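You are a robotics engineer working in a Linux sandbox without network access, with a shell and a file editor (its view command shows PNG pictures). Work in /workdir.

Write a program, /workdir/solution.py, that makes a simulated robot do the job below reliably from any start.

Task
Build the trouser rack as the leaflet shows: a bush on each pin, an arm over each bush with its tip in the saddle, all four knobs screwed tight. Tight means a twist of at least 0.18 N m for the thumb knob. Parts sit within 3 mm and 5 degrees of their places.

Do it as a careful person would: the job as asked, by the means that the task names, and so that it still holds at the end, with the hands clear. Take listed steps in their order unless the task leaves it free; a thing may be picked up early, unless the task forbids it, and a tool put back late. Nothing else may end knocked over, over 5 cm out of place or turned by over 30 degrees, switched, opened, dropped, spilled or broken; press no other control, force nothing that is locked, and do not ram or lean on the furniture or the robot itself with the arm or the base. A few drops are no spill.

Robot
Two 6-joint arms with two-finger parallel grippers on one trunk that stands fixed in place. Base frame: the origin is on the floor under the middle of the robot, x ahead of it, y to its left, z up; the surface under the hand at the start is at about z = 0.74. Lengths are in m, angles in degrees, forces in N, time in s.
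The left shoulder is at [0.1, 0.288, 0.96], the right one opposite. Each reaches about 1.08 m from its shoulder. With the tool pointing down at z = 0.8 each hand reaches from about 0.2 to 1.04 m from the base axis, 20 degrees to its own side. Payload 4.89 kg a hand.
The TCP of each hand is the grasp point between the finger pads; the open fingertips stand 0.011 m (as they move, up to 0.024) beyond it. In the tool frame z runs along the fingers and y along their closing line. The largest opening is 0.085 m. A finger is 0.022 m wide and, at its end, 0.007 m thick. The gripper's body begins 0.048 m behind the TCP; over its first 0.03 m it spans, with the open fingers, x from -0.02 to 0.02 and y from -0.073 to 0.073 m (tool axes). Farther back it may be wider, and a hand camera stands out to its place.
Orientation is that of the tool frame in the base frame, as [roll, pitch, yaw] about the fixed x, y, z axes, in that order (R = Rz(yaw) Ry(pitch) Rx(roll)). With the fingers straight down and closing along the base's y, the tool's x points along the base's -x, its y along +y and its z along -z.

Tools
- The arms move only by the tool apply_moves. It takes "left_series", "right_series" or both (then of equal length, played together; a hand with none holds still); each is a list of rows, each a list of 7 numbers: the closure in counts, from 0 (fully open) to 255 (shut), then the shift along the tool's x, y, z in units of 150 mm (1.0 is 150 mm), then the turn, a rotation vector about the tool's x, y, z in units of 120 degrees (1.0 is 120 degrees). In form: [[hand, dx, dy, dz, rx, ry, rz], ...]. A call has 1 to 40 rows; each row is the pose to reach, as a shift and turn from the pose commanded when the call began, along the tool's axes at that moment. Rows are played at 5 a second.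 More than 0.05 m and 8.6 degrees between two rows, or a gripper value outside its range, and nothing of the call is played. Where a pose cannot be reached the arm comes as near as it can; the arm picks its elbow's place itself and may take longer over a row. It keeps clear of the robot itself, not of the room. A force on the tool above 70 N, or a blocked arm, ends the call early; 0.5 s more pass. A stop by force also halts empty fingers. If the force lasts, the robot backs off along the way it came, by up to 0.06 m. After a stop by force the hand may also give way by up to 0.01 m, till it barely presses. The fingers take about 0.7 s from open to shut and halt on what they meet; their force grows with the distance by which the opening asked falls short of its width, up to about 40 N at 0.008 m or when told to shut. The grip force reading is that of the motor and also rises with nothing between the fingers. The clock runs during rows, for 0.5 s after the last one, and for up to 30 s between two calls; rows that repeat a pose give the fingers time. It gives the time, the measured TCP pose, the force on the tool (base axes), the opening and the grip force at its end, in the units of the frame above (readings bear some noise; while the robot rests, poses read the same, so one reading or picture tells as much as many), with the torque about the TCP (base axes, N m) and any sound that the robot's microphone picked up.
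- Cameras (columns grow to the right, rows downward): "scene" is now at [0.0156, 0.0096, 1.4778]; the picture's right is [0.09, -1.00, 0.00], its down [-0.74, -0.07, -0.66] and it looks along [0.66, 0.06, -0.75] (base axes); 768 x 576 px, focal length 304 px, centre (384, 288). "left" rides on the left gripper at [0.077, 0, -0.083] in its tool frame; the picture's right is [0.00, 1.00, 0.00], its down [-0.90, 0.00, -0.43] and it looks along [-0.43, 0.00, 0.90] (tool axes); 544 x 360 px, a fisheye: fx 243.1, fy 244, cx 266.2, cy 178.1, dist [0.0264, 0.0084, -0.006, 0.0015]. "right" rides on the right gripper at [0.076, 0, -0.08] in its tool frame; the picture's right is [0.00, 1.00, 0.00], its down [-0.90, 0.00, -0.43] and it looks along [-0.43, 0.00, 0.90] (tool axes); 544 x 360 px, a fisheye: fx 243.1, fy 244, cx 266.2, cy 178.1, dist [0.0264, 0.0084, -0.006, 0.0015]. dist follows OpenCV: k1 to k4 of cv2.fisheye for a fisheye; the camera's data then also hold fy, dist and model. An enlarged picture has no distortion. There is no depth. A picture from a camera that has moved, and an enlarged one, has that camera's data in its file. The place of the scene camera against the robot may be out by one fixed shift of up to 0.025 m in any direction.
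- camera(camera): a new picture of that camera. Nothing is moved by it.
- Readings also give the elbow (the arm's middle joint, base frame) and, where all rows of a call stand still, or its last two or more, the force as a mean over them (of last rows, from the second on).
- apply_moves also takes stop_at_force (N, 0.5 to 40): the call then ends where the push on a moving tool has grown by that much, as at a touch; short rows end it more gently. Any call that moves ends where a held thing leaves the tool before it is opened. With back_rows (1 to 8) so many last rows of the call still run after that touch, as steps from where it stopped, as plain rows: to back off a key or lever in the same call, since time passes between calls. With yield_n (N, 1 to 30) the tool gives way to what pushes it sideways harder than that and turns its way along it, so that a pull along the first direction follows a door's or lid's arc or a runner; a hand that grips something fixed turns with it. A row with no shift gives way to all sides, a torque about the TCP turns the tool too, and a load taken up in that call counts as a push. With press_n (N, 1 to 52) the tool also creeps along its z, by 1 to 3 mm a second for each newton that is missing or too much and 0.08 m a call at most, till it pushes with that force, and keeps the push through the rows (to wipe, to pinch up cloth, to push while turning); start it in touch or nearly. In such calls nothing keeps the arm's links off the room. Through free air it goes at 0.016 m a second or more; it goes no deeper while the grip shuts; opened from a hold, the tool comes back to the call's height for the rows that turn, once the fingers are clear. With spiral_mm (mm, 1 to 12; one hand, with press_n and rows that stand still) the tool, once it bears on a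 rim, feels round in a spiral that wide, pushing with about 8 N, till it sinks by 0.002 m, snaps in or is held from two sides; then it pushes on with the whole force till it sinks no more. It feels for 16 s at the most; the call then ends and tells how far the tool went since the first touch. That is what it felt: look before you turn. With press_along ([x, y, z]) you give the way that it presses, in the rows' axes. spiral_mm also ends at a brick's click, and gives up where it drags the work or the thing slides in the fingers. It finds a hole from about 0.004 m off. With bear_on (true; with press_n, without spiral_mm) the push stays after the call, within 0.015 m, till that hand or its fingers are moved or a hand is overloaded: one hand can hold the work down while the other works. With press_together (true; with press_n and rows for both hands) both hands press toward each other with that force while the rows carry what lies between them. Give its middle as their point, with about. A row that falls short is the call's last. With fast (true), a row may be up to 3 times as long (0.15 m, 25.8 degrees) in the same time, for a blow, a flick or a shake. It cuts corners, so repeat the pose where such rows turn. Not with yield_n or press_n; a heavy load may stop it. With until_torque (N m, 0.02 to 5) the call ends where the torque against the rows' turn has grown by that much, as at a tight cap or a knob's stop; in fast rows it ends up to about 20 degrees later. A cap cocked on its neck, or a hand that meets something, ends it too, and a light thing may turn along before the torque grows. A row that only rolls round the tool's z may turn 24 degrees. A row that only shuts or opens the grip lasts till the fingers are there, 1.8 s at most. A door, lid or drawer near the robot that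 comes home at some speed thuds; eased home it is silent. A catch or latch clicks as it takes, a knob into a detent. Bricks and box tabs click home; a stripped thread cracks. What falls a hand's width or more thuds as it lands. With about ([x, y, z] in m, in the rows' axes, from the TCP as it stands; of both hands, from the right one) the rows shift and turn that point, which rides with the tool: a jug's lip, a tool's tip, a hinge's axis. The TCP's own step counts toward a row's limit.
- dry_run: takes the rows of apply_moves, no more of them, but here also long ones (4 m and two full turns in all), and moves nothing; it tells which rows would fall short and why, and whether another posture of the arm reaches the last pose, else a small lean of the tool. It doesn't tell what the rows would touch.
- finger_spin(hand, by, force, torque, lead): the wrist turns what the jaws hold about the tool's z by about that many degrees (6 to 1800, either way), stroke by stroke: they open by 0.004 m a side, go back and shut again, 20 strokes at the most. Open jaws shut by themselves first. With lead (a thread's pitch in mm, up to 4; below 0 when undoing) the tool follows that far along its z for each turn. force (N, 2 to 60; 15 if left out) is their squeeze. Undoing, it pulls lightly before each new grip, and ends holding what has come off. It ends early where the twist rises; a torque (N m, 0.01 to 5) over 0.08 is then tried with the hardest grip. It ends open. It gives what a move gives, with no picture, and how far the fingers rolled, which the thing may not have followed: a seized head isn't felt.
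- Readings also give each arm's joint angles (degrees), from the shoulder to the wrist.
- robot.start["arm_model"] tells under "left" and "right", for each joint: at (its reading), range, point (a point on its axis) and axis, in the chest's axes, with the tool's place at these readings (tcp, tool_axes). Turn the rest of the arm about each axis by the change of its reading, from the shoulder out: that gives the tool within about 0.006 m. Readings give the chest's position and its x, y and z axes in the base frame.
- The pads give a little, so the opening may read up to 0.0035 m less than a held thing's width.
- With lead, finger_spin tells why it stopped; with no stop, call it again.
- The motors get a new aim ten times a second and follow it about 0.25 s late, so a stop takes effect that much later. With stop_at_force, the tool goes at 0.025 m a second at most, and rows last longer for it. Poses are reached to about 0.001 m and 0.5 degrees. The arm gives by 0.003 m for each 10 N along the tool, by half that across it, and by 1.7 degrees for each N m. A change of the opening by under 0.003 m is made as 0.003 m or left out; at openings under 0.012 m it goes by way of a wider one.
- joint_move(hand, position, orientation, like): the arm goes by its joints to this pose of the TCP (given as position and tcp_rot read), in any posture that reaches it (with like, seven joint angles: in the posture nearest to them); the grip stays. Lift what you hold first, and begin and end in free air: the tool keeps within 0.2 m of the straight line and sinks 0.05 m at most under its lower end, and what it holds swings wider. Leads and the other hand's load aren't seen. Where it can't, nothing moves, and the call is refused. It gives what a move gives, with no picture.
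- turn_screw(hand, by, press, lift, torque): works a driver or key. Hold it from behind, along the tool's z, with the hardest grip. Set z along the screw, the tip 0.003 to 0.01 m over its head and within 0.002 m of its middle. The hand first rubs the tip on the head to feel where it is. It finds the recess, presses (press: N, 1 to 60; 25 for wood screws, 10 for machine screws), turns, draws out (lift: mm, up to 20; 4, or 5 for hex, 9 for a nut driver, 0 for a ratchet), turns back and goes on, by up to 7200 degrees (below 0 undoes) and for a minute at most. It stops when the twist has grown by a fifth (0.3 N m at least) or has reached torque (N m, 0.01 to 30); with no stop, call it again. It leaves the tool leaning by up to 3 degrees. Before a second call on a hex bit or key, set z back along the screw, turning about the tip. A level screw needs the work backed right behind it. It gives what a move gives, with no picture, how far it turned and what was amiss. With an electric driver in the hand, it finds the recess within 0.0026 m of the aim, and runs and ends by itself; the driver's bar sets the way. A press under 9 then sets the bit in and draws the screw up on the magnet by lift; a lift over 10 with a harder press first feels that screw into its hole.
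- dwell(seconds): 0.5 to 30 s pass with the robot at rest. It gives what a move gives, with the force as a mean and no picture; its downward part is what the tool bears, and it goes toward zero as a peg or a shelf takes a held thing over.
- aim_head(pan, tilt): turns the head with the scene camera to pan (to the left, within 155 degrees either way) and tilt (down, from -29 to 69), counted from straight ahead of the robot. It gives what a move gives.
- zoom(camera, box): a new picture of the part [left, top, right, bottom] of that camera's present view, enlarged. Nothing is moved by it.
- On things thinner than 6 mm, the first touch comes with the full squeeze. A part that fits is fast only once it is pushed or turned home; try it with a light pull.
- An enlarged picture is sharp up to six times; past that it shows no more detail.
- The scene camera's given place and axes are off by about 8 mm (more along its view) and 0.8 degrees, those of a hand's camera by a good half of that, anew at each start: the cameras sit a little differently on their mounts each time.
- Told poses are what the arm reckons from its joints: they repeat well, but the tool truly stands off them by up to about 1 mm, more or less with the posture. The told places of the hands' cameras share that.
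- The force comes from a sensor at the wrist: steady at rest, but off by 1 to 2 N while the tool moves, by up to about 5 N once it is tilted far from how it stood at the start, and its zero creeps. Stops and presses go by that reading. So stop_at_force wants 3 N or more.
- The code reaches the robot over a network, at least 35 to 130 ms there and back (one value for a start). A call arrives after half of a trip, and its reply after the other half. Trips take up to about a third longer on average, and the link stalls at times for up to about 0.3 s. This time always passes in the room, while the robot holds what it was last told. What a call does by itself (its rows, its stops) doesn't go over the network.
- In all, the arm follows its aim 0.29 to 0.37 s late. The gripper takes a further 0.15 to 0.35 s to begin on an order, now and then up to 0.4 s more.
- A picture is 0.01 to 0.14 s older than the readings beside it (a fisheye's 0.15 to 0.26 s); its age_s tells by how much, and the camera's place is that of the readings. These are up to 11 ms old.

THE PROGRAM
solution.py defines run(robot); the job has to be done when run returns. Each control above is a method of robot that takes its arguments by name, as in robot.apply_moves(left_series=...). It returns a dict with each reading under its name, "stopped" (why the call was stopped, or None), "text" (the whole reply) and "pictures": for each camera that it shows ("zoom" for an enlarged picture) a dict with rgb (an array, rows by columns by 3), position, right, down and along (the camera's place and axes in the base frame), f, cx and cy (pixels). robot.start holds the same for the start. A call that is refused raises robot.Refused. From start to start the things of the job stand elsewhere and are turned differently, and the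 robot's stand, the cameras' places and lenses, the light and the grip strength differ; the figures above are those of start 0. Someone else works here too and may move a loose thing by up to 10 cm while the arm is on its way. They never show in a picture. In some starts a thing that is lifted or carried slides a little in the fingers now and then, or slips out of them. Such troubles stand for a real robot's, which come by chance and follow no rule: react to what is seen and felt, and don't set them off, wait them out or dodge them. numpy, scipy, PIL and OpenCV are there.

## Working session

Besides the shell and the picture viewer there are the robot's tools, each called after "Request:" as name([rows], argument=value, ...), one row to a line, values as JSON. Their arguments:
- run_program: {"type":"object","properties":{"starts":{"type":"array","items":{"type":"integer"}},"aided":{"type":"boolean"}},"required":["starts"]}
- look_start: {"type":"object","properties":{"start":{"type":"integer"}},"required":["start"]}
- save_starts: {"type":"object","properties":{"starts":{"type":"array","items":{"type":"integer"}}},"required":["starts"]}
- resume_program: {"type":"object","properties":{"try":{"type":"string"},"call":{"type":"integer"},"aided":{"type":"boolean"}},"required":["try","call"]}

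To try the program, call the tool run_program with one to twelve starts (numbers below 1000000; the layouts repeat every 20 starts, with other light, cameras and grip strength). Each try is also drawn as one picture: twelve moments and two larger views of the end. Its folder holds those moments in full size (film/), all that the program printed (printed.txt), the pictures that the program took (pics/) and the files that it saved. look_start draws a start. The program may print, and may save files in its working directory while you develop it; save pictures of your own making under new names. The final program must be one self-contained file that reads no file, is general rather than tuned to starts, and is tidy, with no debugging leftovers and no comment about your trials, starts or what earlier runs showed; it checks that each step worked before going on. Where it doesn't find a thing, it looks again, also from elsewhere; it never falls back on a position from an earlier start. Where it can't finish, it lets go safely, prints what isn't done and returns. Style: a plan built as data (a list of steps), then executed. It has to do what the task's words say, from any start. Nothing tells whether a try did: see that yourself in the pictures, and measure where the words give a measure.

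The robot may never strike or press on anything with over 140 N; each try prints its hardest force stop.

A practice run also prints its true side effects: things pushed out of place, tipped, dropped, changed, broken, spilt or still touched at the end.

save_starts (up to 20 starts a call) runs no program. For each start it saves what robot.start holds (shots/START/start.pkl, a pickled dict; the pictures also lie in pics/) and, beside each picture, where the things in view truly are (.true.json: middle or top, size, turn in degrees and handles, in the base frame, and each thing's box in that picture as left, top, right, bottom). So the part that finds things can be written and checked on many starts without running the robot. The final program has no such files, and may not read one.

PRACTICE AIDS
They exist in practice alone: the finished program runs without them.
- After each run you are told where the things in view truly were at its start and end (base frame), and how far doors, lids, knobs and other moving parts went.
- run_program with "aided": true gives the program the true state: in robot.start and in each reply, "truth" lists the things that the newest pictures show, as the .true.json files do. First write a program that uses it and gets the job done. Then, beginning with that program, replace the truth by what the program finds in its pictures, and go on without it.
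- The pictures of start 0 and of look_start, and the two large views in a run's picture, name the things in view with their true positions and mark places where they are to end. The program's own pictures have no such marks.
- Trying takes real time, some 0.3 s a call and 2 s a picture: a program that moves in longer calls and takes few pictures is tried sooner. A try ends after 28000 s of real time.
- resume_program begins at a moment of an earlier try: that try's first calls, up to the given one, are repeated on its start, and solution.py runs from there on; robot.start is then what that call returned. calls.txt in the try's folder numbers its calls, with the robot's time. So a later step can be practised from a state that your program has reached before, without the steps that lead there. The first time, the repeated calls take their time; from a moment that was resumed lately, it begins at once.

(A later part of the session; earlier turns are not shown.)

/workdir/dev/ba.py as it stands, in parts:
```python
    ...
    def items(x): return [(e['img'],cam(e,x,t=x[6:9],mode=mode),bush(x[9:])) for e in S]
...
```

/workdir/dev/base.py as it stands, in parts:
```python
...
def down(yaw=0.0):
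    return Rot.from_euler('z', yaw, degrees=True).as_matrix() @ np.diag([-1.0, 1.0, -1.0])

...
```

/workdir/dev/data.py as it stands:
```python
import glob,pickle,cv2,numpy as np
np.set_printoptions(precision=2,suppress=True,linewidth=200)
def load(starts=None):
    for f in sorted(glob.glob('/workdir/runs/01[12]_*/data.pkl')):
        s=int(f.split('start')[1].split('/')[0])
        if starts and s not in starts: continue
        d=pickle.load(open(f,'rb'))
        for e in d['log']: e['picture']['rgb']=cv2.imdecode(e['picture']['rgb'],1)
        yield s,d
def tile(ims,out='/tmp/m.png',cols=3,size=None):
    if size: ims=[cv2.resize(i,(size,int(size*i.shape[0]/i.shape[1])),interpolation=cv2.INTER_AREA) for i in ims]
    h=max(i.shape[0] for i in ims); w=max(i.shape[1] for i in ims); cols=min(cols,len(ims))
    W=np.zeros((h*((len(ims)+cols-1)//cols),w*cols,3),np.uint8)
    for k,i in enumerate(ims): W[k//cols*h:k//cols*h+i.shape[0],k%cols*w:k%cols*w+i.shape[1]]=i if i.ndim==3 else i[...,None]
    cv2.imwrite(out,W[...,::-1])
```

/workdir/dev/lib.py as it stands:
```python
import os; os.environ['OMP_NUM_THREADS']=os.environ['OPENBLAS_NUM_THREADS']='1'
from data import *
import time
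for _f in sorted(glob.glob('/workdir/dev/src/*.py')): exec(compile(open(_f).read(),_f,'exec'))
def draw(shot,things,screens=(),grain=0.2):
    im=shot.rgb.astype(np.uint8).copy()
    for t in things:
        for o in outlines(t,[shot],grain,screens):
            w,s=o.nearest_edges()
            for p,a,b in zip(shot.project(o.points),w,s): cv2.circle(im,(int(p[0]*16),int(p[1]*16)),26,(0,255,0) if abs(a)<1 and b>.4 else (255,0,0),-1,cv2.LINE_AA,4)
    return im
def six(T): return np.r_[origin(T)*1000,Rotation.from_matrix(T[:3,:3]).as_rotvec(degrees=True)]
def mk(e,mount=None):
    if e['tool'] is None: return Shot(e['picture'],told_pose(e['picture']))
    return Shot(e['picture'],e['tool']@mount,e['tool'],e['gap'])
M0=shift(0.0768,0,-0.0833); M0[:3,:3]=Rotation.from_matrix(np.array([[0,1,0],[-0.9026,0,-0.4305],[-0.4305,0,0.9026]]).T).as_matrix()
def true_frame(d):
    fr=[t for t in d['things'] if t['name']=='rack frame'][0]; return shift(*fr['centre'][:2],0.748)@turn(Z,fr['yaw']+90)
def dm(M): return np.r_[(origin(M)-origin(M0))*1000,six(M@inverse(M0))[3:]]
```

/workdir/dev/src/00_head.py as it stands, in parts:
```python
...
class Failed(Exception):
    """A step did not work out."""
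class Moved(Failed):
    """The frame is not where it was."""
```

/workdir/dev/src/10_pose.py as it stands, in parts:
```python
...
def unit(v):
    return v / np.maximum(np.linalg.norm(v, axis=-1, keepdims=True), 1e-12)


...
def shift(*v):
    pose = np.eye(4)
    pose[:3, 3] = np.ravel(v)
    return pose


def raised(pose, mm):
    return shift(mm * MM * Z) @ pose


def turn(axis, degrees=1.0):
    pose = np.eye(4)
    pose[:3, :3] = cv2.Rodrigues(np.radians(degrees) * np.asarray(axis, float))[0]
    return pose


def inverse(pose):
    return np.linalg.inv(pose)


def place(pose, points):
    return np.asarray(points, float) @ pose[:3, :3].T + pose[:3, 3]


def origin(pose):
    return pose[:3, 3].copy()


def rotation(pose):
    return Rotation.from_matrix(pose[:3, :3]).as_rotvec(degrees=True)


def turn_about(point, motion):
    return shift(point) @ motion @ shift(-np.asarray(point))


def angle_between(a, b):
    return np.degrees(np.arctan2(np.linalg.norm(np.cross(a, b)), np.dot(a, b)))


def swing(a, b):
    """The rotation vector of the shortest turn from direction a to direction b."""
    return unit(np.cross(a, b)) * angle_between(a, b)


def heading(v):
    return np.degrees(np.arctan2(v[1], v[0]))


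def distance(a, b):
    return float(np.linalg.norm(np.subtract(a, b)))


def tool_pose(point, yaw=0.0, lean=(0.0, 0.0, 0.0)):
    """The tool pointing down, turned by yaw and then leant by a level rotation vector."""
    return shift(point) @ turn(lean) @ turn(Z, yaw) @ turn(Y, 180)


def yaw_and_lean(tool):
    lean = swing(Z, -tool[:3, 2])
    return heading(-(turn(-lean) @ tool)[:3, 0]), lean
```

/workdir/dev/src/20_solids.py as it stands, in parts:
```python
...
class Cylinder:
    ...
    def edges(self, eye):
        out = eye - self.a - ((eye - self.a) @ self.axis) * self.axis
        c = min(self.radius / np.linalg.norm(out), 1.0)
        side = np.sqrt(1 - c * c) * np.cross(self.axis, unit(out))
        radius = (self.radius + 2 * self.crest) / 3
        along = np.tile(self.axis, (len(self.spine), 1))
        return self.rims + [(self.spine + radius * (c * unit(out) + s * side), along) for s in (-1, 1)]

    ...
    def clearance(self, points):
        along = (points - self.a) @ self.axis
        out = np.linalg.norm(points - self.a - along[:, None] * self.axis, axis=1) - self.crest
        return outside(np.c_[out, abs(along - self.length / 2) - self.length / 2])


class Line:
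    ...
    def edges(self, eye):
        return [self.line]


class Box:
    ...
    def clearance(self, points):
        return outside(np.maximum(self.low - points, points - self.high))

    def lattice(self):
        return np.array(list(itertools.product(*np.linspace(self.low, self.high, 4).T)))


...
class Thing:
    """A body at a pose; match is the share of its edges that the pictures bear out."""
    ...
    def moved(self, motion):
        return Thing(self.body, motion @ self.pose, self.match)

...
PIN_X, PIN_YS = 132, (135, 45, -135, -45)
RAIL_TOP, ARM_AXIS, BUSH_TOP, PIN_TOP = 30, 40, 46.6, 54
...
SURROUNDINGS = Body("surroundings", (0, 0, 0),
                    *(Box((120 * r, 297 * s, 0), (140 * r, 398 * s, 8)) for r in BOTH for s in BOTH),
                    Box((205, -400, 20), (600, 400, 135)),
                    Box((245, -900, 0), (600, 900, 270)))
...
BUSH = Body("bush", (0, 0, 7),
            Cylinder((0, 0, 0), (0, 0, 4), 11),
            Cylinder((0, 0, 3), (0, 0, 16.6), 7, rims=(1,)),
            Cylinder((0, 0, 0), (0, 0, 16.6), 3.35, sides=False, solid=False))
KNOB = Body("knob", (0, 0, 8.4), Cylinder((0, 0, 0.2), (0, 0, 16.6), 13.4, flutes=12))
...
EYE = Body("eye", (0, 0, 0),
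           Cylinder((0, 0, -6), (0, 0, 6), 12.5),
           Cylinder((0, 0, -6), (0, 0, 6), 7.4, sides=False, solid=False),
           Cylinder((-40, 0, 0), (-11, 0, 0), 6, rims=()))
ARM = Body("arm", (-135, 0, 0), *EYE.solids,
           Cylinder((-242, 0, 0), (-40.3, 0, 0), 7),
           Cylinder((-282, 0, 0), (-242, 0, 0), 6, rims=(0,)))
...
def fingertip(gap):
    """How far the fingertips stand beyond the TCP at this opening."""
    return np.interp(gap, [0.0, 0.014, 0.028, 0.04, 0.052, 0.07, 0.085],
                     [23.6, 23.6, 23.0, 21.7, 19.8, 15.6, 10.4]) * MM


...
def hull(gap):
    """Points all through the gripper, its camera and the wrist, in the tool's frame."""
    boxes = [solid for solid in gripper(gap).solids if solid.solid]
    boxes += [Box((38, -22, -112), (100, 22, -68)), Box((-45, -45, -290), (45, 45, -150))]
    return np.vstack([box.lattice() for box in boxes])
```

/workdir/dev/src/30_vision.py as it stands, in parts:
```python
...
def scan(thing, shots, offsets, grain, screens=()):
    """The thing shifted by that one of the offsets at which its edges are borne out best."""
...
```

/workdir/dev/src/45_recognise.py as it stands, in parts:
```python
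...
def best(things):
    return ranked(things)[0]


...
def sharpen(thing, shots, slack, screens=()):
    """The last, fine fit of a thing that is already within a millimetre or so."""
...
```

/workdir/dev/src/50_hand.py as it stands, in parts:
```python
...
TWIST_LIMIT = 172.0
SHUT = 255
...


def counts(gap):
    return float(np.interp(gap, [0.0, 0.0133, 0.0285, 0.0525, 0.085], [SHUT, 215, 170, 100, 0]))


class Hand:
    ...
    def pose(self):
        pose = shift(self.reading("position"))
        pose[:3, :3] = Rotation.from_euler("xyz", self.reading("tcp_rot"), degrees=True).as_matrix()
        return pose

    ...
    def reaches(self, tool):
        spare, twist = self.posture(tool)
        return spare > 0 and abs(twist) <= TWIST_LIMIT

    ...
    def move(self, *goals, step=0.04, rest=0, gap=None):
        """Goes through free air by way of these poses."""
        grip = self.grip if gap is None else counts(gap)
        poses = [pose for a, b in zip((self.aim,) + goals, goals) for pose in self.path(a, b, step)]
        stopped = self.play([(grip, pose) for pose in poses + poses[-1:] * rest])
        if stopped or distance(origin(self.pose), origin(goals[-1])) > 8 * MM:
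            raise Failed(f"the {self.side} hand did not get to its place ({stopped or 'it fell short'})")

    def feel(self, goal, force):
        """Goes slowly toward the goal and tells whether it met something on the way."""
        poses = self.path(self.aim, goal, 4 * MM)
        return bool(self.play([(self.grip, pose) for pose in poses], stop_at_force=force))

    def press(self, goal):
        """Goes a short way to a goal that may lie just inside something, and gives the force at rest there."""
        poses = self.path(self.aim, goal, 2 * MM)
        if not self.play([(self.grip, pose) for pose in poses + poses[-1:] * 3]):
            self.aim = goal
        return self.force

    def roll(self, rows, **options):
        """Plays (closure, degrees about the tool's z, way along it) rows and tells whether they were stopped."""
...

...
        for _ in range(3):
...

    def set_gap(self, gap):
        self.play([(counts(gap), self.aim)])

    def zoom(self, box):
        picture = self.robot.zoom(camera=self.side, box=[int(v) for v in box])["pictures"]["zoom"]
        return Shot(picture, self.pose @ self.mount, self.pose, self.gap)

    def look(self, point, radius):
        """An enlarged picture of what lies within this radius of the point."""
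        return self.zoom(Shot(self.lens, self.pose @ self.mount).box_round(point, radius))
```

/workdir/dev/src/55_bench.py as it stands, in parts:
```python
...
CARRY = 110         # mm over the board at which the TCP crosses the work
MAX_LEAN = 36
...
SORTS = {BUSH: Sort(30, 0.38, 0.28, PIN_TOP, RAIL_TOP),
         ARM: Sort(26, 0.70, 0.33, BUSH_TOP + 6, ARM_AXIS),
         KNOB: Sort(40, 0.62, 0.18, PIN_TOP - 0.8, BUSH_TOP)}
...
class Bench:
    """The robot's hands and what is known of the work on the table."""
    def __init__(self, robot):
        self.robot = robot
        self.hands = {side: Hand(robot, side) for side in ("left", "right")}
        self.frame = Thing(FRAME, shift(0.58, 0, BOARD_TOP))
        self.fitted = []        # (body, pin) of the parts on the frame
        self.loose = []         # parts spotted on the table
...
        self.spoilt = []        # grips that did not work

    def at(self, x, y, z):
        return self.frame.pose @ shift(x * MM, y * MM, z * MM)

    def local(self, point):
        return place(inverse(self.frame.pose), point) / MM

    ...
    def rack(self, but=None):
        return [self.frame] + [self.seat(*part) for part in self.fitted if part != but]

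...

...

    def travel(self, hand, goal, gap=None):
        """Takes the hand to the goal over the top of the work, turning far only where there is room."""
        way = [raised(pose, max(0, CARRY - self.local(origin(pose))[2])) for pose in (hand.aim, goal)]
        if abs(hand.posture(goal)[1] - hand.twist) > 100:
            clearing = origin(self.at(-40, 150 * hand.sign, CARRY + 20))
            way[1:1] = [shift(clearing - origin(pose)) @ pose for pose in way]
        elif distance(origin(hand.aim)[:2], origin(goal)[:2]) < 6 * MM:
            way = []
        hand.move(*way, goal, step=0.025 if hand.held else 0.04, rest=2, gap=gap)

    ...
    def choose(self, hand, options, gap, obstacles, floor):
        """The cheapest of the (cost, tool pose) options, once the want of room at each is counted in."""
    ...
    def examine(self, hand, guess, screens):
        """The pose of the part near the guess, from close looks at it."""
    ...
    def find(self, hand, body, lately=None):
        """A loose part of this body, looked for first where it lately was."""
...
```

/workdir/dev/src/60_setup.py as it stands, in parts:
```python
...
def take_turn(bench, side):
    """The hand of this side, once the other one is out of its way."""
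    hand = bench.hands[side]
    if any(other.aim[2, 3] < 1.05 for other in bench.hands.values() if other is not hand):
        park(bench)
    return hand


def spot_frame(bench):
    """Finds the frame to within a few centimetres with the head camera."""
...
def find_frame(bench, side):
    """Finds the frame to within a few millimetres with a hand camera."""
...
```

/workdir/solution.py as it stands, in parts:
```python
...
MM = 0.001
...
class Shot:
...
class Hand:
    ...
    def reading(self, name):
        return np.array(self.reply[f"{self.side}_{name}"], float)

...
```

```bash
cd /workdir/dev; sed -i 's/(0, 0, 46.5), 3, rims=(1,))/(0, 0, 47.25), 3, rims=(1,))/' src/20_solids.py
cat > src/65_handle.py <<'E'
# ---------------------------------------------------------------- taking and putting down parts

def lowest(thing):
    """The height of a part's lowest point; of an arm, that of its eye."""
    thing = Thing(EYE, thing.pose) if thing.body is ARM else thing
    return thing.edges(thing.middle + X)[0][:, 2].min()


def arm_grips(arm, floor):
    """Yields (cost, tool pose) for grips on the sleeve near the eye, as deep as the floor allows."""
    along = arm.pose[:3, 0]
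    for back, way in itertools.product((55, 70, 85), (0, 180)):
        point = place(arm.pose, -back * MM * X)
        depth = min(point[2] - floor - 1.2 * MM, 10 * MM)
        tool = tool_pose(point, heading(along) + way, swing(along * [1, 1, 0], along))
        yield back - 55 + way / 6, tool @ shift((depth - fingertip(0.014)) * Z)


def round_grips(part):
    """Yields (cost, tool pose) for grips across a bush's or knob's axis; the nearer along it, the cheaper."""
    for spin, pitch in itertools.product(range(15, 375, 30 if part.body is KNOB else 15), range(-180, 180, 10)):
        slant = np.sin(np.radians(pitch))
        tool = turn(Y, pitch + 180)
        if abs(pitch) <= 40:
            tips = np.array([-5.5 * slant, 0, (5.4 if part.body is BUSH else 2.6) + 10.5 * abs(slant)]) * MM
        else:
            tips = part.body.middle + 4 * MM * tool[:3, 2]
        tool = part.pose @ turn(Z, spin) @ shift(tips) @ tool @ shift(-fingertip(0.014) * Z)
        lean = angle_between(tool[:3, 2], -Z)
        if lean <= MAX_LEAN:
            yield 0.6 * lean + abs(pitch), tool


def pick_up(bench, hand, part, pin):
    """Takes the part by the best grip that there is room for, and lifts it."""
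    body, opening = part.body, SORTS[part.body].opening * MM
    if body is ARM:
        floor = min(bench.frame.pose[2, 3], place(part.pose, -0.055 * X)[2] - 7 * MM)
        to_seat = bench.seat(ARM, pin).pose @ inverse(shift(origin(part.pose)) @ turn(Z, heading(part.pose[:3, 0])))
        grips = [(cost, tool) for cost, tool in arm_grips(part, floor) if hand.reaches(to_seat @ tool)]
    else:
        floor, grips = lowest(part), round_grips(part)
    tool = bench.choose(hand, grips, opening, bench.obstacles(but=part), floor)
    bench.spoilt.append(tool)
    bench.travel(hand, tool @ shift(-0.045 * Z), opening)
    landmark = Thing(EYE, part.pose) if body is ARM else part
    again = fit(landmark, [hand.look(landmark.middle, 0.03)], (0.3, 0.3, 0, 0, 0, 0), (0.5, 0.3), bench.rack())
    if again.match < 0.6 * SORTS[body].recognised:
        raise Failed(f"the {body.name} is no longer where it was seen")
    if hand.feel(tool, 6):
        if distance(origin(hand.pose), origin(tool)) > 4 * MM:
            raise Failed(f"the fingers met something on their way down to the {body.name}")
        hand.move(hand.pose @ shift(-MM * Z))
    hand.set_gap(0)
    held = part.moved(inverse(hand.pose))
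    pinch = place(held.pose, place(inverse(held.pose), np.zeros(3)) * X) if body is ARM else held.middle
    along = held.pose[:3, 0] if body is ARM else held.axis
    hand.held = held.moved(shift(-pinch * Y) @ turn_about(pinch, turn(swing(along, along * [1, 0, 1]))))
    if hand.gap < 9 * MM:
        raise Failed(f"the fingers missed the {body.name}")
    hand.move(hand.aim @ shift(-0.045 * Z), step=0.012, rest=2)
    gauge(hand)
    bench.spoilt.pop()


def gauge(hand):
    """Measures how the part sits between the fingers now."""
    body = hand.held.body
    if hand.gap < 9 * MM:
        raise Failed(f"the {body.name} has left the fingers")
    before = hand.held.moved(hand.pose)
    shots = [hand.look(origin(before.pose) if body is ARM else before.middle, 0.028)]
    slack, pitches = (1, 0.3, 1, 0.5, 3, 0), (0, -10, 10, -20, 20)
    if body is ARM:
        shots.append(hand.zoom((166, 0, 366, 200)))
        slack, pitches = (1, 1, 2, 5, 2, 0.5), (0, -2, 2, -4, 4, -7, 7, -10, 10)
    offsets = lattice((8, 0, 8), 1) @ hand.pose[:3, :3].T
    pinch, across = place(hand.pose, 0.016 * Z), hand.pose[:3, 1]
    shifted = best(scan(before.moved(turn_about(pinch, turn(across, pitch))), shots, offsets, 0.7) for pitch in pitches)
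    still, shifted = (sharpen(fit(start, shots, slack, (0.6,)), shots, slack) for start in (before, shifted))
    now = shifted if shifted.match > 1.15 * still.match else still
    if now.match < 0.6 * SORTS[body].recognised:
        raise Failed(f"the {body.name} does not show between the fingers")
    hand.held = now.moved(inverse(hand.pose))


def release(hand, gap):
    """Opens the fingers and draws them straight back."""
    hand.set_gap(gap)
    hand.held = None
    hand.move(hand.aim @ shift(-0.045 * Z), step=0.015)


def put_down(bench, hand):
    """Stands the held part on a free place, as near upright as the hand can lean, and tells where."""
    held, opening = hand.held, SORTS[hand.held.body].opening * MM
    if held.body is ARM:
        places, limit = [bench.at(PIN_X, y * hand.sign, RAIL_TOP) for y in (90, 0)], 24
    else:
        spots = ((-40, 90), (-40, 0), (0, 290), (-60, 340), (60, 340), (0, 390))
        places, limit = [bench.at(x, y * hand.sign, 0) for x, y in spots], MAX_LEAN - 3
        places.sort(key=lambda spot: -min(0.06, *(it.clearance(origin(spot))[0] for it in bench.obstacles())))
        places = [spot @ turn(Z, spin) for spot in places[:1] for spin in range(0, 360, 20)]
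    options = []
    for spot in places:
        tool = spot @ inverse(held.pose)
        lean = yaw_and_lean(tool)[1]
        tool = turn_about(origin(spot), turn(unit(lean), min(0, limit - np.linalg.norm(lean)))) @ tool
        options.append((0, shift((spot[2, 3] - lowest(held.moved(tool))) * Z) @ tool))
    tool = bench.choose(hand, options, opening, bench.obstacles(), bench.frame.pose[2, 3])
    bench.travel(hand, raised(tool, 30))
    hand.feel(raised(tool, -0.3), 5)
    part = held.moved(hand.pose)
    release(hand, opening)
    return part.moved(turn_about(origin(part.pose), turn(swing(part.axis, Z)))) if part.axis[2] > 0.6 else part


def let_go(bench, hand):
    """Frees a hand after a step has failed: what it still holds is put down, and it draws back."""
    if hand.held and hand.gap > 9 * MM:
        return put_down(bench, hand)
    lost = hand.held and hand.held.moved(hand.pose)
    if lost or bench.local(origin(hand.pose))[2] < CARRY - 5:
        release(hand, max(0.03, hand.gap + (0.012 if hand.grip == SHUT else 0)))
    return lost and lost.moved(shift((bench.frame.pose[2, 3] - lowest(lost)) * Z))


E
cat > src/70_build.py <<'E'
# ---------------------------------------------------------------------------- building the rack

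# How far askew (degrees) a part may sit in the fingers and still be put on its pin.
ASKEW = {BUSH: MAX_LEAN, ARM: 26, KNOB: 8}
# Where to try (mm from where the pin is seen) until the part goes on.
TRIES = ((0, 0), (0, 0), (0.6, 0), (-0.6, 0), (0, 0.6), (0, -0.6), (1.2, 0), (-1.2, 0), (0, 1.2), (0, -1.2))
THREAD_PITCH = 1 * MM
KNOB_GRIP = 26      # mm from a knob's foot up to the TCP
TIGHT, WELL_TIGHT = 0.21, 0.27      # N m; the task asks for 0.18


def bringing(hand, target):
    """The tool pose that brings the held part to the target; a round part keeps its heading."""
    if hand.held.body is ARM:
        return target @ inverse(hand.held.pose)
    part = hand.held.moved(hand.aim)
    return shift(origin(target)) @ turn(swing(part.axis, Z)) @ shift(-origin(part.pose)) @ hand.aim


def slide_on(hand, meeting, free):
    """Lowers a bush or an arm from where it meets the pin or bush, and tells whether it went home."""
    sort = SORTS[hand.held.body]
    push = hand.press(raised(meeting, -2)) - free
    meeting = shift(push * [1, 1, 0] * SIDEWAYS_GIVE) @ meeting
    if push[2] > 1.5 and (hand.press(raised(meeting, -2)) - free)[2] > 2:
        return False
    home = raised(meeting, sort.seat - sort.meets)
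    hand.feel(raised(home, -0.5), 8)
    return hand.pose[2, 3] - home[2, 3] < 1.5 * MM


def start_thread(hand, meeting, free):
    """Presses a knob on the pin and turns it a little; a light pull tells whether the thread took it."""
    pressed, foot = raised(meeting, -1.2), place(meeting, origin(hand.held.pose))
    hand.press(pressed)
    sweep = min(120, hand.twist + TWIST_LIMIT)
    hand.move(*(turn_about(foot, turn(Z, -a)) @ pressed for a in np.linspace(0, sweep, 18)))
    slack = raised(hand.aim, 0.9)
    pull = (free - hand.press(raised(slack, 1.4)))[2]
    hand.press(slack)
    return pull > 1.5


def put_on(bench, hand, pin):
    """Puts the held part on its pin and lets go of it."""
    body, sort = hand.held.body, SORTS[hand.held.body]
    spins = [0] if body is ARM else range(0, 360, 15)
    options = [(0, bench.seat(body, pin).pose @ turn(Z, spin) @ inverse(hand.held.pose)) for spin in spins]
    tool = bench.choose(hand, options, sort.opening * MM, bench.obstacles(), bench.frame.pose[2, 3])
    top = (sight_both if body is ARM else sight)(bench, hand, pin, tool)
    centre = bench.local(origin(top.pose))
    for x, y in TRIES:
        target = bench.at(centre[0] + x, centre[1] + y, sort.meets)
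        bench.travel(hand, raised(shift(origin(target) - place(tool, origin(hand.held.pose))) @ tool, 18))
        gauge(hand)
        if angle_between(hand.held.axis, -Z) > ASKEW[body] + 4:
            raise Failed(f"the {body.name} has shifted too far in the fingers")
        meeting = bringing(hand, target)
        hand.move(raised(meeting, 12), raised(meeting, 2.5), step=0.01, rest=3)
        if (start_thread if body is KNOB else slide_on)(hand, meeting, hand.force):
            release(hand, sort.opening * MM)
            return
        hand.move(raised(hand.aim, (meeting[2, 3] - hand.aim[2, 3]) / MM + 18), step=0.008)
    raise Failed(f"the {body.name} does not go on its pin")


def on_pin(bench, part, pin):
    """Whether the part is round its pin, however high."""
    x, y, z = bench.local(origin(part.pose))
    return np.hypot(x - PIN_X, y - pin) < 2.5 and z < PIN_TOP + 1 and angle_between(part.axis, Z) < 10


def seated(bench, part, pin):
    """Whether the part is where the leaflet wants it, an arm with its tip in the saddle."""
    seat = bench.seat(part.body, pin)
    tip = -0.272 * X * (part.body is ARM)
    return (distance(origin(part.pose), origin(seat.pose)) < 1.8 * MM and angle_between(part.axis, Z) < 4
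            and distance(place(part.pose, tip), place(seat.pose, tip)) < 7 * MM)


def press_eye(bench, hand, pin):
    """Pushes an arm's eye down its bush with the fingertips either side of the pin."""
    gap = 0.0155
    tool = tool_pose(origin(bench.at(PIN_X, pin, ARM_AXIS + 6)) + fingertip(gap) * Z, heading(bench.frame.pose[:3, 0]))
    bench.travel(hand, raised(tool, 20), gap)
    hand.feel(raised(tool, -3), 15)
    hand.move(raised(tool, 30), step=0.015)


def fit_part(bench, side, body, pin):
    """Fetches a loose part, puts it on the pin and looks whether it sits there."""
    hand = take_turn(bench, side)
    for _ in range(6):
        part, bench.lately = bench.find(hand, body, bench.lately), None
        if on_pin(bench, part, pin) and body is ARM and not seated(bench, part, pin):
            press_eye(bench, hand, pin)
            part = bench.find(hand, body, part)
        if seated(bench, part, pin) or (body is KNOB and on_pin(bench, part, pin)):
            bench.fitted.append((body, pin))
            return
        pick_up(bench, hand, part, pin)
        bench.forget(part)
        if angle_between(hand.held.axis, -Z) > ASKEW[body]:
            bench.lately = put_down(bench, hand)
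        else:
            put_on(bench, hand, pin)
            bench.lately = bench.seat(body, pin)
    raise Failed(f"the {body.name} does not come to sit on its pin")


def steps_to(degrees):
    return np.linspace(0, degrees, int(abs(degrees) / 23.9) + 2)[1:]


def regrip(hand, centre, back):
    """Opens the fingers, winds the wrist back, shuts them on the knob again and gives the torque's zero."""
    apart = counts(0.044)
    hand.roll([(apart, 0, 0)] + [(apart, -a, 0) for a in steps_to(back)])
    hand.move(tool_pose(centre, yaw_and_lean(hand.aim)[0]))
    zero = hand.torque
    hand.set_gap(0)
    if abs(hand.gap - 0.027) > 3 * MM:
        raise Failed("the fingers did not shut on the knob")
    return zero


def pull_tight(hand, zero):
    """Turns the gripped knob on by small steps, and gives the highest twist that it bore."""
    twists = [0.0]
    while max(twists) < WELL_TIGHT and len(twists) < 14 and hand.twist > -TWIST_LIMIT:
        hand.roll([(SHUT, 4, 0)] * 2)
        twists.append(hand.steady_torque() - zero)
        if max(twists) > TIGHT and twists[-1] < max(twists) - 0.03:
            break
    return max(twists)


def screw_tight(bench, side, pin):
    """Runs a knob down its thread stroke by stroke, pulls it tight and looks whether it is right down."""
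    hand, screens = take_turn(bench, side), bench.rack(but=(KNOB, pin))
    knob = bench.examine(hand, bench.seat(KNOB, pin), screens)
    if knob.match < SORTS[KNOB].recognised or not on_pin(bench, knob, pin):
        raise Moved("the knob is not where its pin was last seen")
    centre = knob.middle + (KNOB_GRIP * MM - KNOB.middle[2]) * Z
    bottom = bench.at(0, 0, SORTS[KNOB].seat + KNOB_GRIP)[2, 3]
    tool = tool_pose(centre, heading(knob.pose[:3, 0]) % 30 - 15)
    bench.travel(hand, raised(tool, 25), 0.044)
    if hand.feel(tool, 6):
        raise Failed("the fingers met something on their way down to the knob")
    for _ in range(16):
        regrip(hand, centre, 30 * ((TWIST_LIMIT - hand.twist) // 30))
        start = hand.twist
        stroke = steps_to(30 * ((TWIST_LIMIT + start) // 30))
        stopped = hand.roll([(SHUT, a, a / 360 * THREAD_PITCH) for a in stroke], until_torque=0.12)
        centre[2] = max(bottom, centre[2] - (start - hand.twist) / 360 * THREAD_PITCH)
        if stopped and pull_tight(hand, regrip(hand, centre, 60 * (hand.twist < 0))) > TIGHT:
            break
    else:
        raise Failed("the knob does not come tight")
    release(hand, 0.044)
    if not seated(bench, bench.examine(hand, bench.seat(KNOB, pin), screens), pin):
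        raise Failed("the knob is tight but not down on its arm")


E
cat > src/80_plan.py <<'E'
# ------------------------------------------------------------------------------------- the plan

Step = collections.namedtuple("Step", "title action arguments")
STATIONS = [("left" if pin > 0 else "right", "outer" if abs(pin) > 90 else "inner", pin) for pin in PIN_YS]
ATTEMPTS = 6


def fitting(body):
    return [Step(f"put the {body.name} on the {which} {side} pin", fit_part, (side, body, pin))
            for side, which, pin in STATIONS]


PLAN = [
    Step("spot the frame", spot_frame, ()),
    *(Step(f"see the {side} hand's fingers", find_fingers, (side,)) for side in ("right", "left")),
    Step("find the frame", find_frame, ("left",)),
    *fitting(BUSH),
    *(Step(f"true up the {side} camera", true_up_camera, (side, pin))
      for side, which, pin in reversed(STATIONS) if which == "outer"),
    *fitting(ARM),
    *(step for fit_knob, (side, which, pin) in zip(fitting(KNOB), STATIONS)
      for step in (fit_knob, Step(f"screw the {which} {side} knob tight", screw_tight, (side, pin)))),
    Step("take the hands clear", park, ()),
]


def recover(bench, trouble):
    """Frees the hands after a failure, and finds the frame anew if that is in doubt."""
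    try:
        for hand in bench.hands.values():
            bench.lately = let_go(bench, hand) or bench.lately
        if isinstance(trouble, Moved):
            spot_frame(bench)
            find_frame(bench, "left")
    except (Failed, bench.robot.Refused) as more:
        print(f"While recovering: {more}")


def carry_out(bench, step):
    for _ in range(ATTEMPTS):
        try:
            step.action(bench, *step.arguments)
            return True
        except (Failed, bench.robot.Refused) as trouble:
            print(f"Trying to {step.title}: {trouble}")
            recover(bench, trouble)
    return False


def run(robot):
    bench = Bench(robot)
    for number, step in enumerate(PLAN):
        if not carry_out(bench, step):
            carry_out(bench, PLAN[-1])
            print("Not done: " + "; ".join(left.title for left in PLAN[number:-1] or PLAN[-1:]) + ".")
            return
    print("The rack is built: four bushes, four arms, four knobs screwed tight.")
E
python3 - <<'E'
p='src/55_bench.py'; s=open(p).read()
a=s.index("    def obstacles"); b=s.index("    def travel")
s=s[:a]+'''    def obstacles(self):
        return self.rack() + self.loose + [Thing(SURROUNDINGS, self.frame.pose)]

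    def forget(self, part):
        """Takes a part that the hand is about to fetch off the list of loose ones."""
        self.loose = [thing for thing in self.loose if part.clearance(thing.middle)[0] > 7 * MM]

'''+s[b:]
s=s.replace("        self.spoilt = []  ","        self.lately = None      # where the part being dealt with was let go\n        self.spoilt = []  ")
open(p,'w').write(s)
p='src/65_handle.py'; s=open(p).read()
s=s.replace("    tool = bench.choose(hand, grips, opening, bench.obstacles(but=part), floor)","    bench.forget(part)\n    tool = bench.choose(hand, grips, opening, bench.obstacles(), floor)")
open(p,'w').write(s)
p='src/70_build.py'; s=open(p).read()
s=s.replace("        bench.forget(part)\n","")
open(p,'w').write(s)
p='src/50_hand.py'; s=open(p).read()
s=s.replace("SHUT = 255\n","SHUT = 255\nSIDEWAYS_GIVE = 0.15 * MM      # for each newton across the tool\n")
s=s.replace('''    def set_gap(''','''    def steady_torque(self):
        """The mean of a few readings of the torque about the vertical."""
        readings = [self.torque]
        for _ in range(3):
            self.reply = self.robot.dwell(seconds=0.5)
            readings.append(self.torque)
        return float(np.mean(readings))

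    def set_gap(''')
open(p,'w').write(s)
E
python3 -c "
from lib import *
for s in PLAN: print(s.title)" | head -30 | tr '\n' ';'
```

```text
spot the frame;see the right hand's fingers;see the left hand's fingers;find the frame;put the bush on the outer left pin;put the bush on the inner left pin;put the bush on the outer right pin;put the bush on the inner right pin;true up the right camera;true up the left camera;put the arm on the outer left pin;put the arm on the inner left pin;put the arm on the outer right pin;put the arm on the inner right pin;put the knob on the outer left pin;screw the outer left knob tight;put the knob on the inner left pin;screw the inner left knob tight;put the knob on the outer right pin;screw the outer right knob tight;put the knob on the inner right pin;screw the inner right knob tight;take the hands clear;
```

```bash
cd /workdir/dev; cat > trace.py <<'E'


# ======== dev trace
import pickle, time, traceback, functools
np.set_printoptions(precision=1, suppress=True, linewidth=200)
_L=open('log.txt','w'); _S=[]; _E=[]; _B=[None]; _C=[0]; _T0=time.time(); _TR=[[]]
def _log(*a): _L.write('%6.1f '%_C[0]+' '.join(str(x) for x in a)+'\n'); _L.flush()
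_print=print
def print(*a): _log('PRINT',*a); _print(*a)
def _six(T): return np.r_[origin(T)*1000,rotation(T)]
def _loc(T): return _B[0].local(origin(T))
def _tool(T):
    y,l=yaw_and_lean(T); return '%s yaw %.0f lean %s'%(_loc(T),y,l[:2].round(0))
def _truth(t):
    c=[x for x in _TR[0] if t.body.name in x['name'] and 'size' in x]
    if not c: return ''
    x=min(c,key=lambda x:distance(x['centre'],t.middle)); return '| truth d%s t%s'%((t.middle-x['centre'])*1000,x.get('tilt'))
def _thing(t): return '%s %s tilt %.1f hd %.1f m %.2f %s'%(t.body.name,_loc(t.pose),angle_between(t.axis,Z),heading(t.pose[:3,0]),t.match,_truth(t))
_N={v:k for k,v in list(globals().items()) if isinstance(v,Body)}
def _wrap(owner,name,after):
    f=getattr(owner,name) if owner else globals()[name]
    @functools.wraps(f)
    def g(*a,**k):
        n=len(_S); r=f(*a,**k); out=after(r,*a)
        if isinstance(out,tuple): _E.append((name,n,len(_S),_N[out[0].body],out[0].pose,out[0].match)); out='#%d '%(len(_E)-1)+out[1]
        if out is not None: _log(name,out)
        return r
    setattr(owner,name,g) if owner else globals().__setitem__(name,g)
def _shot(s,h,box):
    p=dict(s.picture); p['rgb']=cv2.imencode('.jpg',p['rgb'],[1,93,cv2.IMWRITE_JPEG_SAMPLING_FACTOR,cv2.IMWRITE_JPEG_SAMPLING_FACTOR_444])[1]; _S.append((p,s.camera,s.tool,s.gap,_C[0]))
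_wrap(Hand,'zoom',_shot)
_wrap(Bench,'examine',lambda r,*a:(r,_thing(r)))
_wrap(Bench,'survey',lambda r,b,h,x,y:'s%d '%(len(_S)-1)+' '.join('%s%s%.2f'%(t.body.name[0],b.local(t.middle)[:2].astype(int),t.match) for t in b.loose))
_wrap(Bench,'choose',lambda r,b,h,o,gap,obs,floor:_tool(r)+' room %.1f floor %.1f'%(min(t.clearance(place(r,hull(gap))).min() for t in obs)*1000,(place(r,hull(gap))[:,2].min()-floor)*1000))
_wrap(None,'gauge',lambda r,h:(h.held.moved(h.pose),'%s axis %s gap %.1f m %.2f %s'%(np.array2string(origin(h.held.pose)*1000,precision=2),np.degrees(np.arcsin(np.r_[h.held.axis[:2],h.held.pose[1,0]])),h.gap*1000,h.held.match,_truth(h.held.moved(h.pose)))))
_wrap(None,'sight',lambda r,b,*a:(r,'%s %s m %.2f frame %s'%(r.body.name,np.array2string(_loc(r.pose),precision=2),r.match,np.array2string(_six(b.frame.pose)[[0,1,2,5]],precision=2))))
_wrap(Hand,'press',lambda r,h,g:'F %s err %s'%(r,np.array2string((origin(h.pose)-origin(g))*1000,precision=2)))
_wrap(Hand,'feel',lambda r,h,g,f:'%s F %s err %s'%(r,h.force,(origin(h.pose)-origin(g))*1000))
_wrap(Hand,'steady_torque',lambda r,h:'%.3f gap %.1f'%(r,h.gap*1000))
_wrap(Hand,'roll',lambda r,h,rows:'%s q6 %.0f F %s T %.2f gap %.1f'%(_loc(h.pose),h.reading('joint angles')[-1],h.force,h.torque,h.gap*1000) if rows[-1][2] else None)
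for _n in ('slide_on','start_thread'): _wrap(None,_n,lambda r,h,m,f:'%s free %s'%(r,f))
for _n in ('pull_tight','press_eye','put_down'): _wrap(None,_n,lambda r,*a:_thing(r) if isinstance(r,Thing) else str(r))
def _step(r,b,s):
    x=''
    if 'fingers' in s.title or 'true up' in s.title: x=np.array2string(_six(b.hands[s.arguments[0]].mount@inverse(_M[s.arguments[0]])),precision=2)
    if 'frame' in s.title: x='%s %.2f'%(_six(b.frame.pose),b.frame.match)
    return '===== %s %s %s real %.0f call %d'%(s.title,r,x,time.time()-_T0,_Robot.n)
_wrap(None,'carry_out',_step)
_M={}
def _init(r,b,robot): _B[0]=b; _M.update({k:h.mount for k,h in b.hands.items()})
_wrap(Bench,'__init__',_init)
class _Robot:
    n=0
    def __init__(s,r): s.r=r; s.start=r.start; s.Refused=r.Refused
    def __getattr__(s,name):
        def call(**k):
            r=getattr(s.r,name)(**k); _Robot.n+=1; _C[0]=r.get('clock',_C[0])
            if r.get('truth') and name in('zoom','camera'): _TR[0]=r['truth']
            if r.get('stopped'): _log('STOP call',_Robot.n,r['stopped'][:230])
            for l in r['text'].split('\n'):
                if any(w in l.lower() for w in('sound','heard','short','microph')): _log('TEXT',l[:260])
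            return r
        return call
_run=run
def run(robot):
    try: _run(_Robot(robot))
    except Exception: _log(traceback.format_exc()); raise
    finally: pickle.dump((_S,_E),open('trace.pkl','wb'))
E
cat > build.sh <<'E'
#!/bin/bash
# build.sh final | build.sh dev [python snippet]
cd /workdir/dev; cat src/*.py > ../solution.py
if [ "$1" = dev ]; then cat trace.py >> ../solution.py; echo "$2" >> ../solution.py; fi
python3 -m py_compile ../solution.py && rm -rf ../__pycache__; wc -l ../solution.py
E
cat > show.py <<'E'
"""show.py run items...   item: 12 = event #12 (overlay), s12 = shot 12"""
from lib import *
import sys
def trace(run):
    S,E=pickle.load(open(glob.glob(f'/workdir/runs/{run}/trace.pkl')[0],'rb'))
    def shot(i):
        p,c,t,g,_=S[i]; p=dict(p); p['rgb']=cv2.imdecode(p['rgb'],1); return Shot(p,c,t,g)
    return shot,E,S
if __name__=='__main__':
    ims=[]
    for a in sys.argv[1:]:
        if '_' in a: shot,E,S=trace(a)
        elif a[0]=='s': ims.append(shot(int(a[1:])).rgb.astype(np.uint8))
        elif a[0]=='t': ims+=[shot(i).rgb.astype(np.uint8) for i in range(len(S)) if abs(S[i][4]-float(a[1:]))<.4]
        else:
            n,i,j,b,P,m=E[int(a)]; ims+=[draw(shot(k),[Thing(globals()[b],P)]) for k in range(i,j)]
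    tile(ims,cols=4,size=400 if len(ims)>3 else None)
E
chmod +x build.sh; ./build.sh dev "PLAN=PLAN[:14]+PLAN[-1:]"
```

```text
1401 ../solution.py
```

Request:
run_program(starts=[3,7], aided=true)

```text
start 3: the program ran to its end; ended at 696 s after 408 calls; force stops 0; side effects: none; picture: runs/013_start3/film.png
truly, at the start (base frame, m): rack frame middle [0.525, 0.01, 0.775], turned -90.0 degrees; nylon bush middle [0.37, 0.245, 0.756], turned 110.0 degrees; trouser arm middle [0.525, 0.325, 0.762], turned -90.0 degrees; nylon bush middle [0.418, 0.262, 0.756], turned -167.0 degrees; trouser arm middle [0.525, 0.39, 0.762], turned -90.0 degrees; nylon bush middle [0.37, -0.257, 0.756], turned -39.0 degrees; trouser arm middle [0.525, -0.305, 0.762], turned -90.0 degrees; nylon bush middle [0.542, -0.419, 0.756], turned -167.0 degrees; trouser arm middle [0.525, -0.37, 0.762], turned -90.0 degrees; thumb knob middle [0.534, 0.275, 0.756], turned 126.0 degrees; thumb knob middle [0.596, 0.264, 0.756], turned -171.0 degrees; thumb knob middle [0.514, -0.234, 0.756], turned -102.0 degrees; thumb knob middle [0.619, -0.414, 0.756], turned -29.0 degrees; cream work board middle [0.525, 0.01, 0.748], turned -90.0 degrees; white lounge t-shirt middle [0.838, -0.083, 0.784], its own corners (two of the hem, then the upper outer ends) [[0.932, -0.075, 0.743], [0.828, -0.101, 0.742], [0.919, 0.046, 0.752], [0.907, -0.142, 0.741]], the middle of its top edge [0.728, -0.051, 0.745], 12% lying open; rack leaflet middle [0.885, -0.424, 0.873], turned -94.0 degrees
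truly, at the end (base frame, m): rack frame middle [0.524, 0.01, 0.775], turned -90.0 degrees; nylon bush middle [0.655, 0.1, 0.786], turned 94.0 degrees; trouser arm middle [0.52, 0.1, 0.789], turned -90.0 degrees; nylon bush middle [0.657, 0.055, 0.786], turned 178.0 degrees; trouser arm middle [0.525, 0.39, 0.762], turned -90.0 degrees; nylon bush middle [0.656, -0.125, 0.786], turned -24.0 degrees; trouser arm middle [0.525, -0.305, 0.762], turned -90.0 degrees; nylon bush middle [0.657, -0.035, 0.786], turned -137.0 degrees; trouser arm middle [0.525, -0.37, 0.762], turned -90.0 degrees; thumb knob middle [0.534, 0.275, 0.756], turned 126.0 degrees; thumb knob middle [0.596, 0.264, 0.756], turned -171.0 degrees; thumb knob middle [0.514, -0.234, 0.756], turned -102.0 degrees; thumb knob middle [0.619, -0.414, 0.756], turned -29.0 degrees
Trying to put the arm on the outer left pin: the arm does not go on its pin
Trying to put the arm on the outer left pin: the pin is not where the frame was last seen
Trying to put the arm on the outer left pin: the pin is not where the frame was last seen
Trying to put the arm on the outer left pin: the pin is not where the frame was last seen
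Trying to put the arm on the outer left pin: the pin is not where the frame was last seen
Trying to put the arm on the outer left pin: the pin is not where the frame was last seen
Not done: put the arm on the outer left pin; put the arm on the inner left pin; put the arm on the outer right pin; put the arm on the inner right pin.

start 7: the program ran to its end; ended at 778 s after 501 calls; force stops 0; side effects: none; picture: runs/013_start7/film.png
truly, at the start (base frame, m): rack frame middle [0.625, 0.01, 0.775], turned -90.0 degrees; nylon bush middle [0.446, 0.225, 0.752], turned -149.0 degrees; trouser arm middle [0.625, 0.325, 0.762], turned -90.0 degrees; nylon bush middle [0.446, 0.171, 0.752], turned 155.0 degrees; trouser arm middle [0.658, 0.458, 0.753], turned -110.0 degrees; nylon bush middle [0.446, -0.071, 0.752], turned -164.0 degrees; trouser arm middle [0.625, -0.305, 0.762], turned -90.0 degrees; nylon bush middle [0.446, -0.233, 0.753], turned -78.0 degrees; trouser arm middle [0.625, -0.37, 0.762], turned -90.0 degrees; thumb knob middle [0.66, 0.26, 0.756], turned -90.0 degrees; thumb knob middle [0.73, 0.26, 0.756], turned -90.0 degrees; thumb knob middle [0.561, -0.44, 0.753], turned -137.0 degrees; thumb knob middle [0.792, -0.261, 0.756], turned 159.0 degrees; cream work board middle [0.625, 0.01, 0.748], turned -90.0 degrees
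truly, at the end (base frame, m): rack frame middle [0.623, 0.011, 0.775], turned -89.0 degrees; nylon bush middle [0.446, 0.225, 0.752], turned -151.0 degrees; trouser arm middle [0.625, 0.325, 0.762], turned -90.0 degrees; nylon bush middle [0.583, 0.103, 0.756], turned 152.0 degrees; trouser arm middle [0.658, 0.459, 0.753], turned -109.0 degrees; nylon bush middle [0.445, -0.071, 0.752], turned -162.0 degrees; trouser arm middle [0.625, -0.305, 0.762], turned -90.0 degrees; nylon bush middle [0.446, -0.233, 0.752], turned -77.0 degrees; trouser arm middle [0.625, -0.37, 0.762], turned -90.0 degrees; thumb knob middle [0.66, 0.26, 0.756], turned -90.0 degrees; thumb knob middle [0.73, 0.26, 0.756], turned -90.0 degrees; thumb knob middle [0.561, -0.44, 0.753], turned -137.0 degrees; thumb knob middle [0.792, -0.261, 0.756], turned 159.0 degrees
Trying to put the bush on the outer left pin: the bush does not go on its pin
Trying to put the bush on the outer left pin: the bush does not go on its pin
Trying to put the bush on the outer left pin: the bush does not go on its pin
Trying to put the bush on the outer left pin: the bush does not go on its pin
Trying to put the bush on the outer left pin: the bush does not go on its pin
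Trying to put the bush on the outer left pin: the bush does not go on its pin
Not done: put the bush on the outer left pin; put the bush on the inner left pin; put the bush on the outer right pin; put the bush on the inner right pin; true up the right camera; true up the left camera; put the arm on the outer left pin; put the arm on the inner left pin; put the arm on the outer right pin; put the arm on the inner right pin.
```

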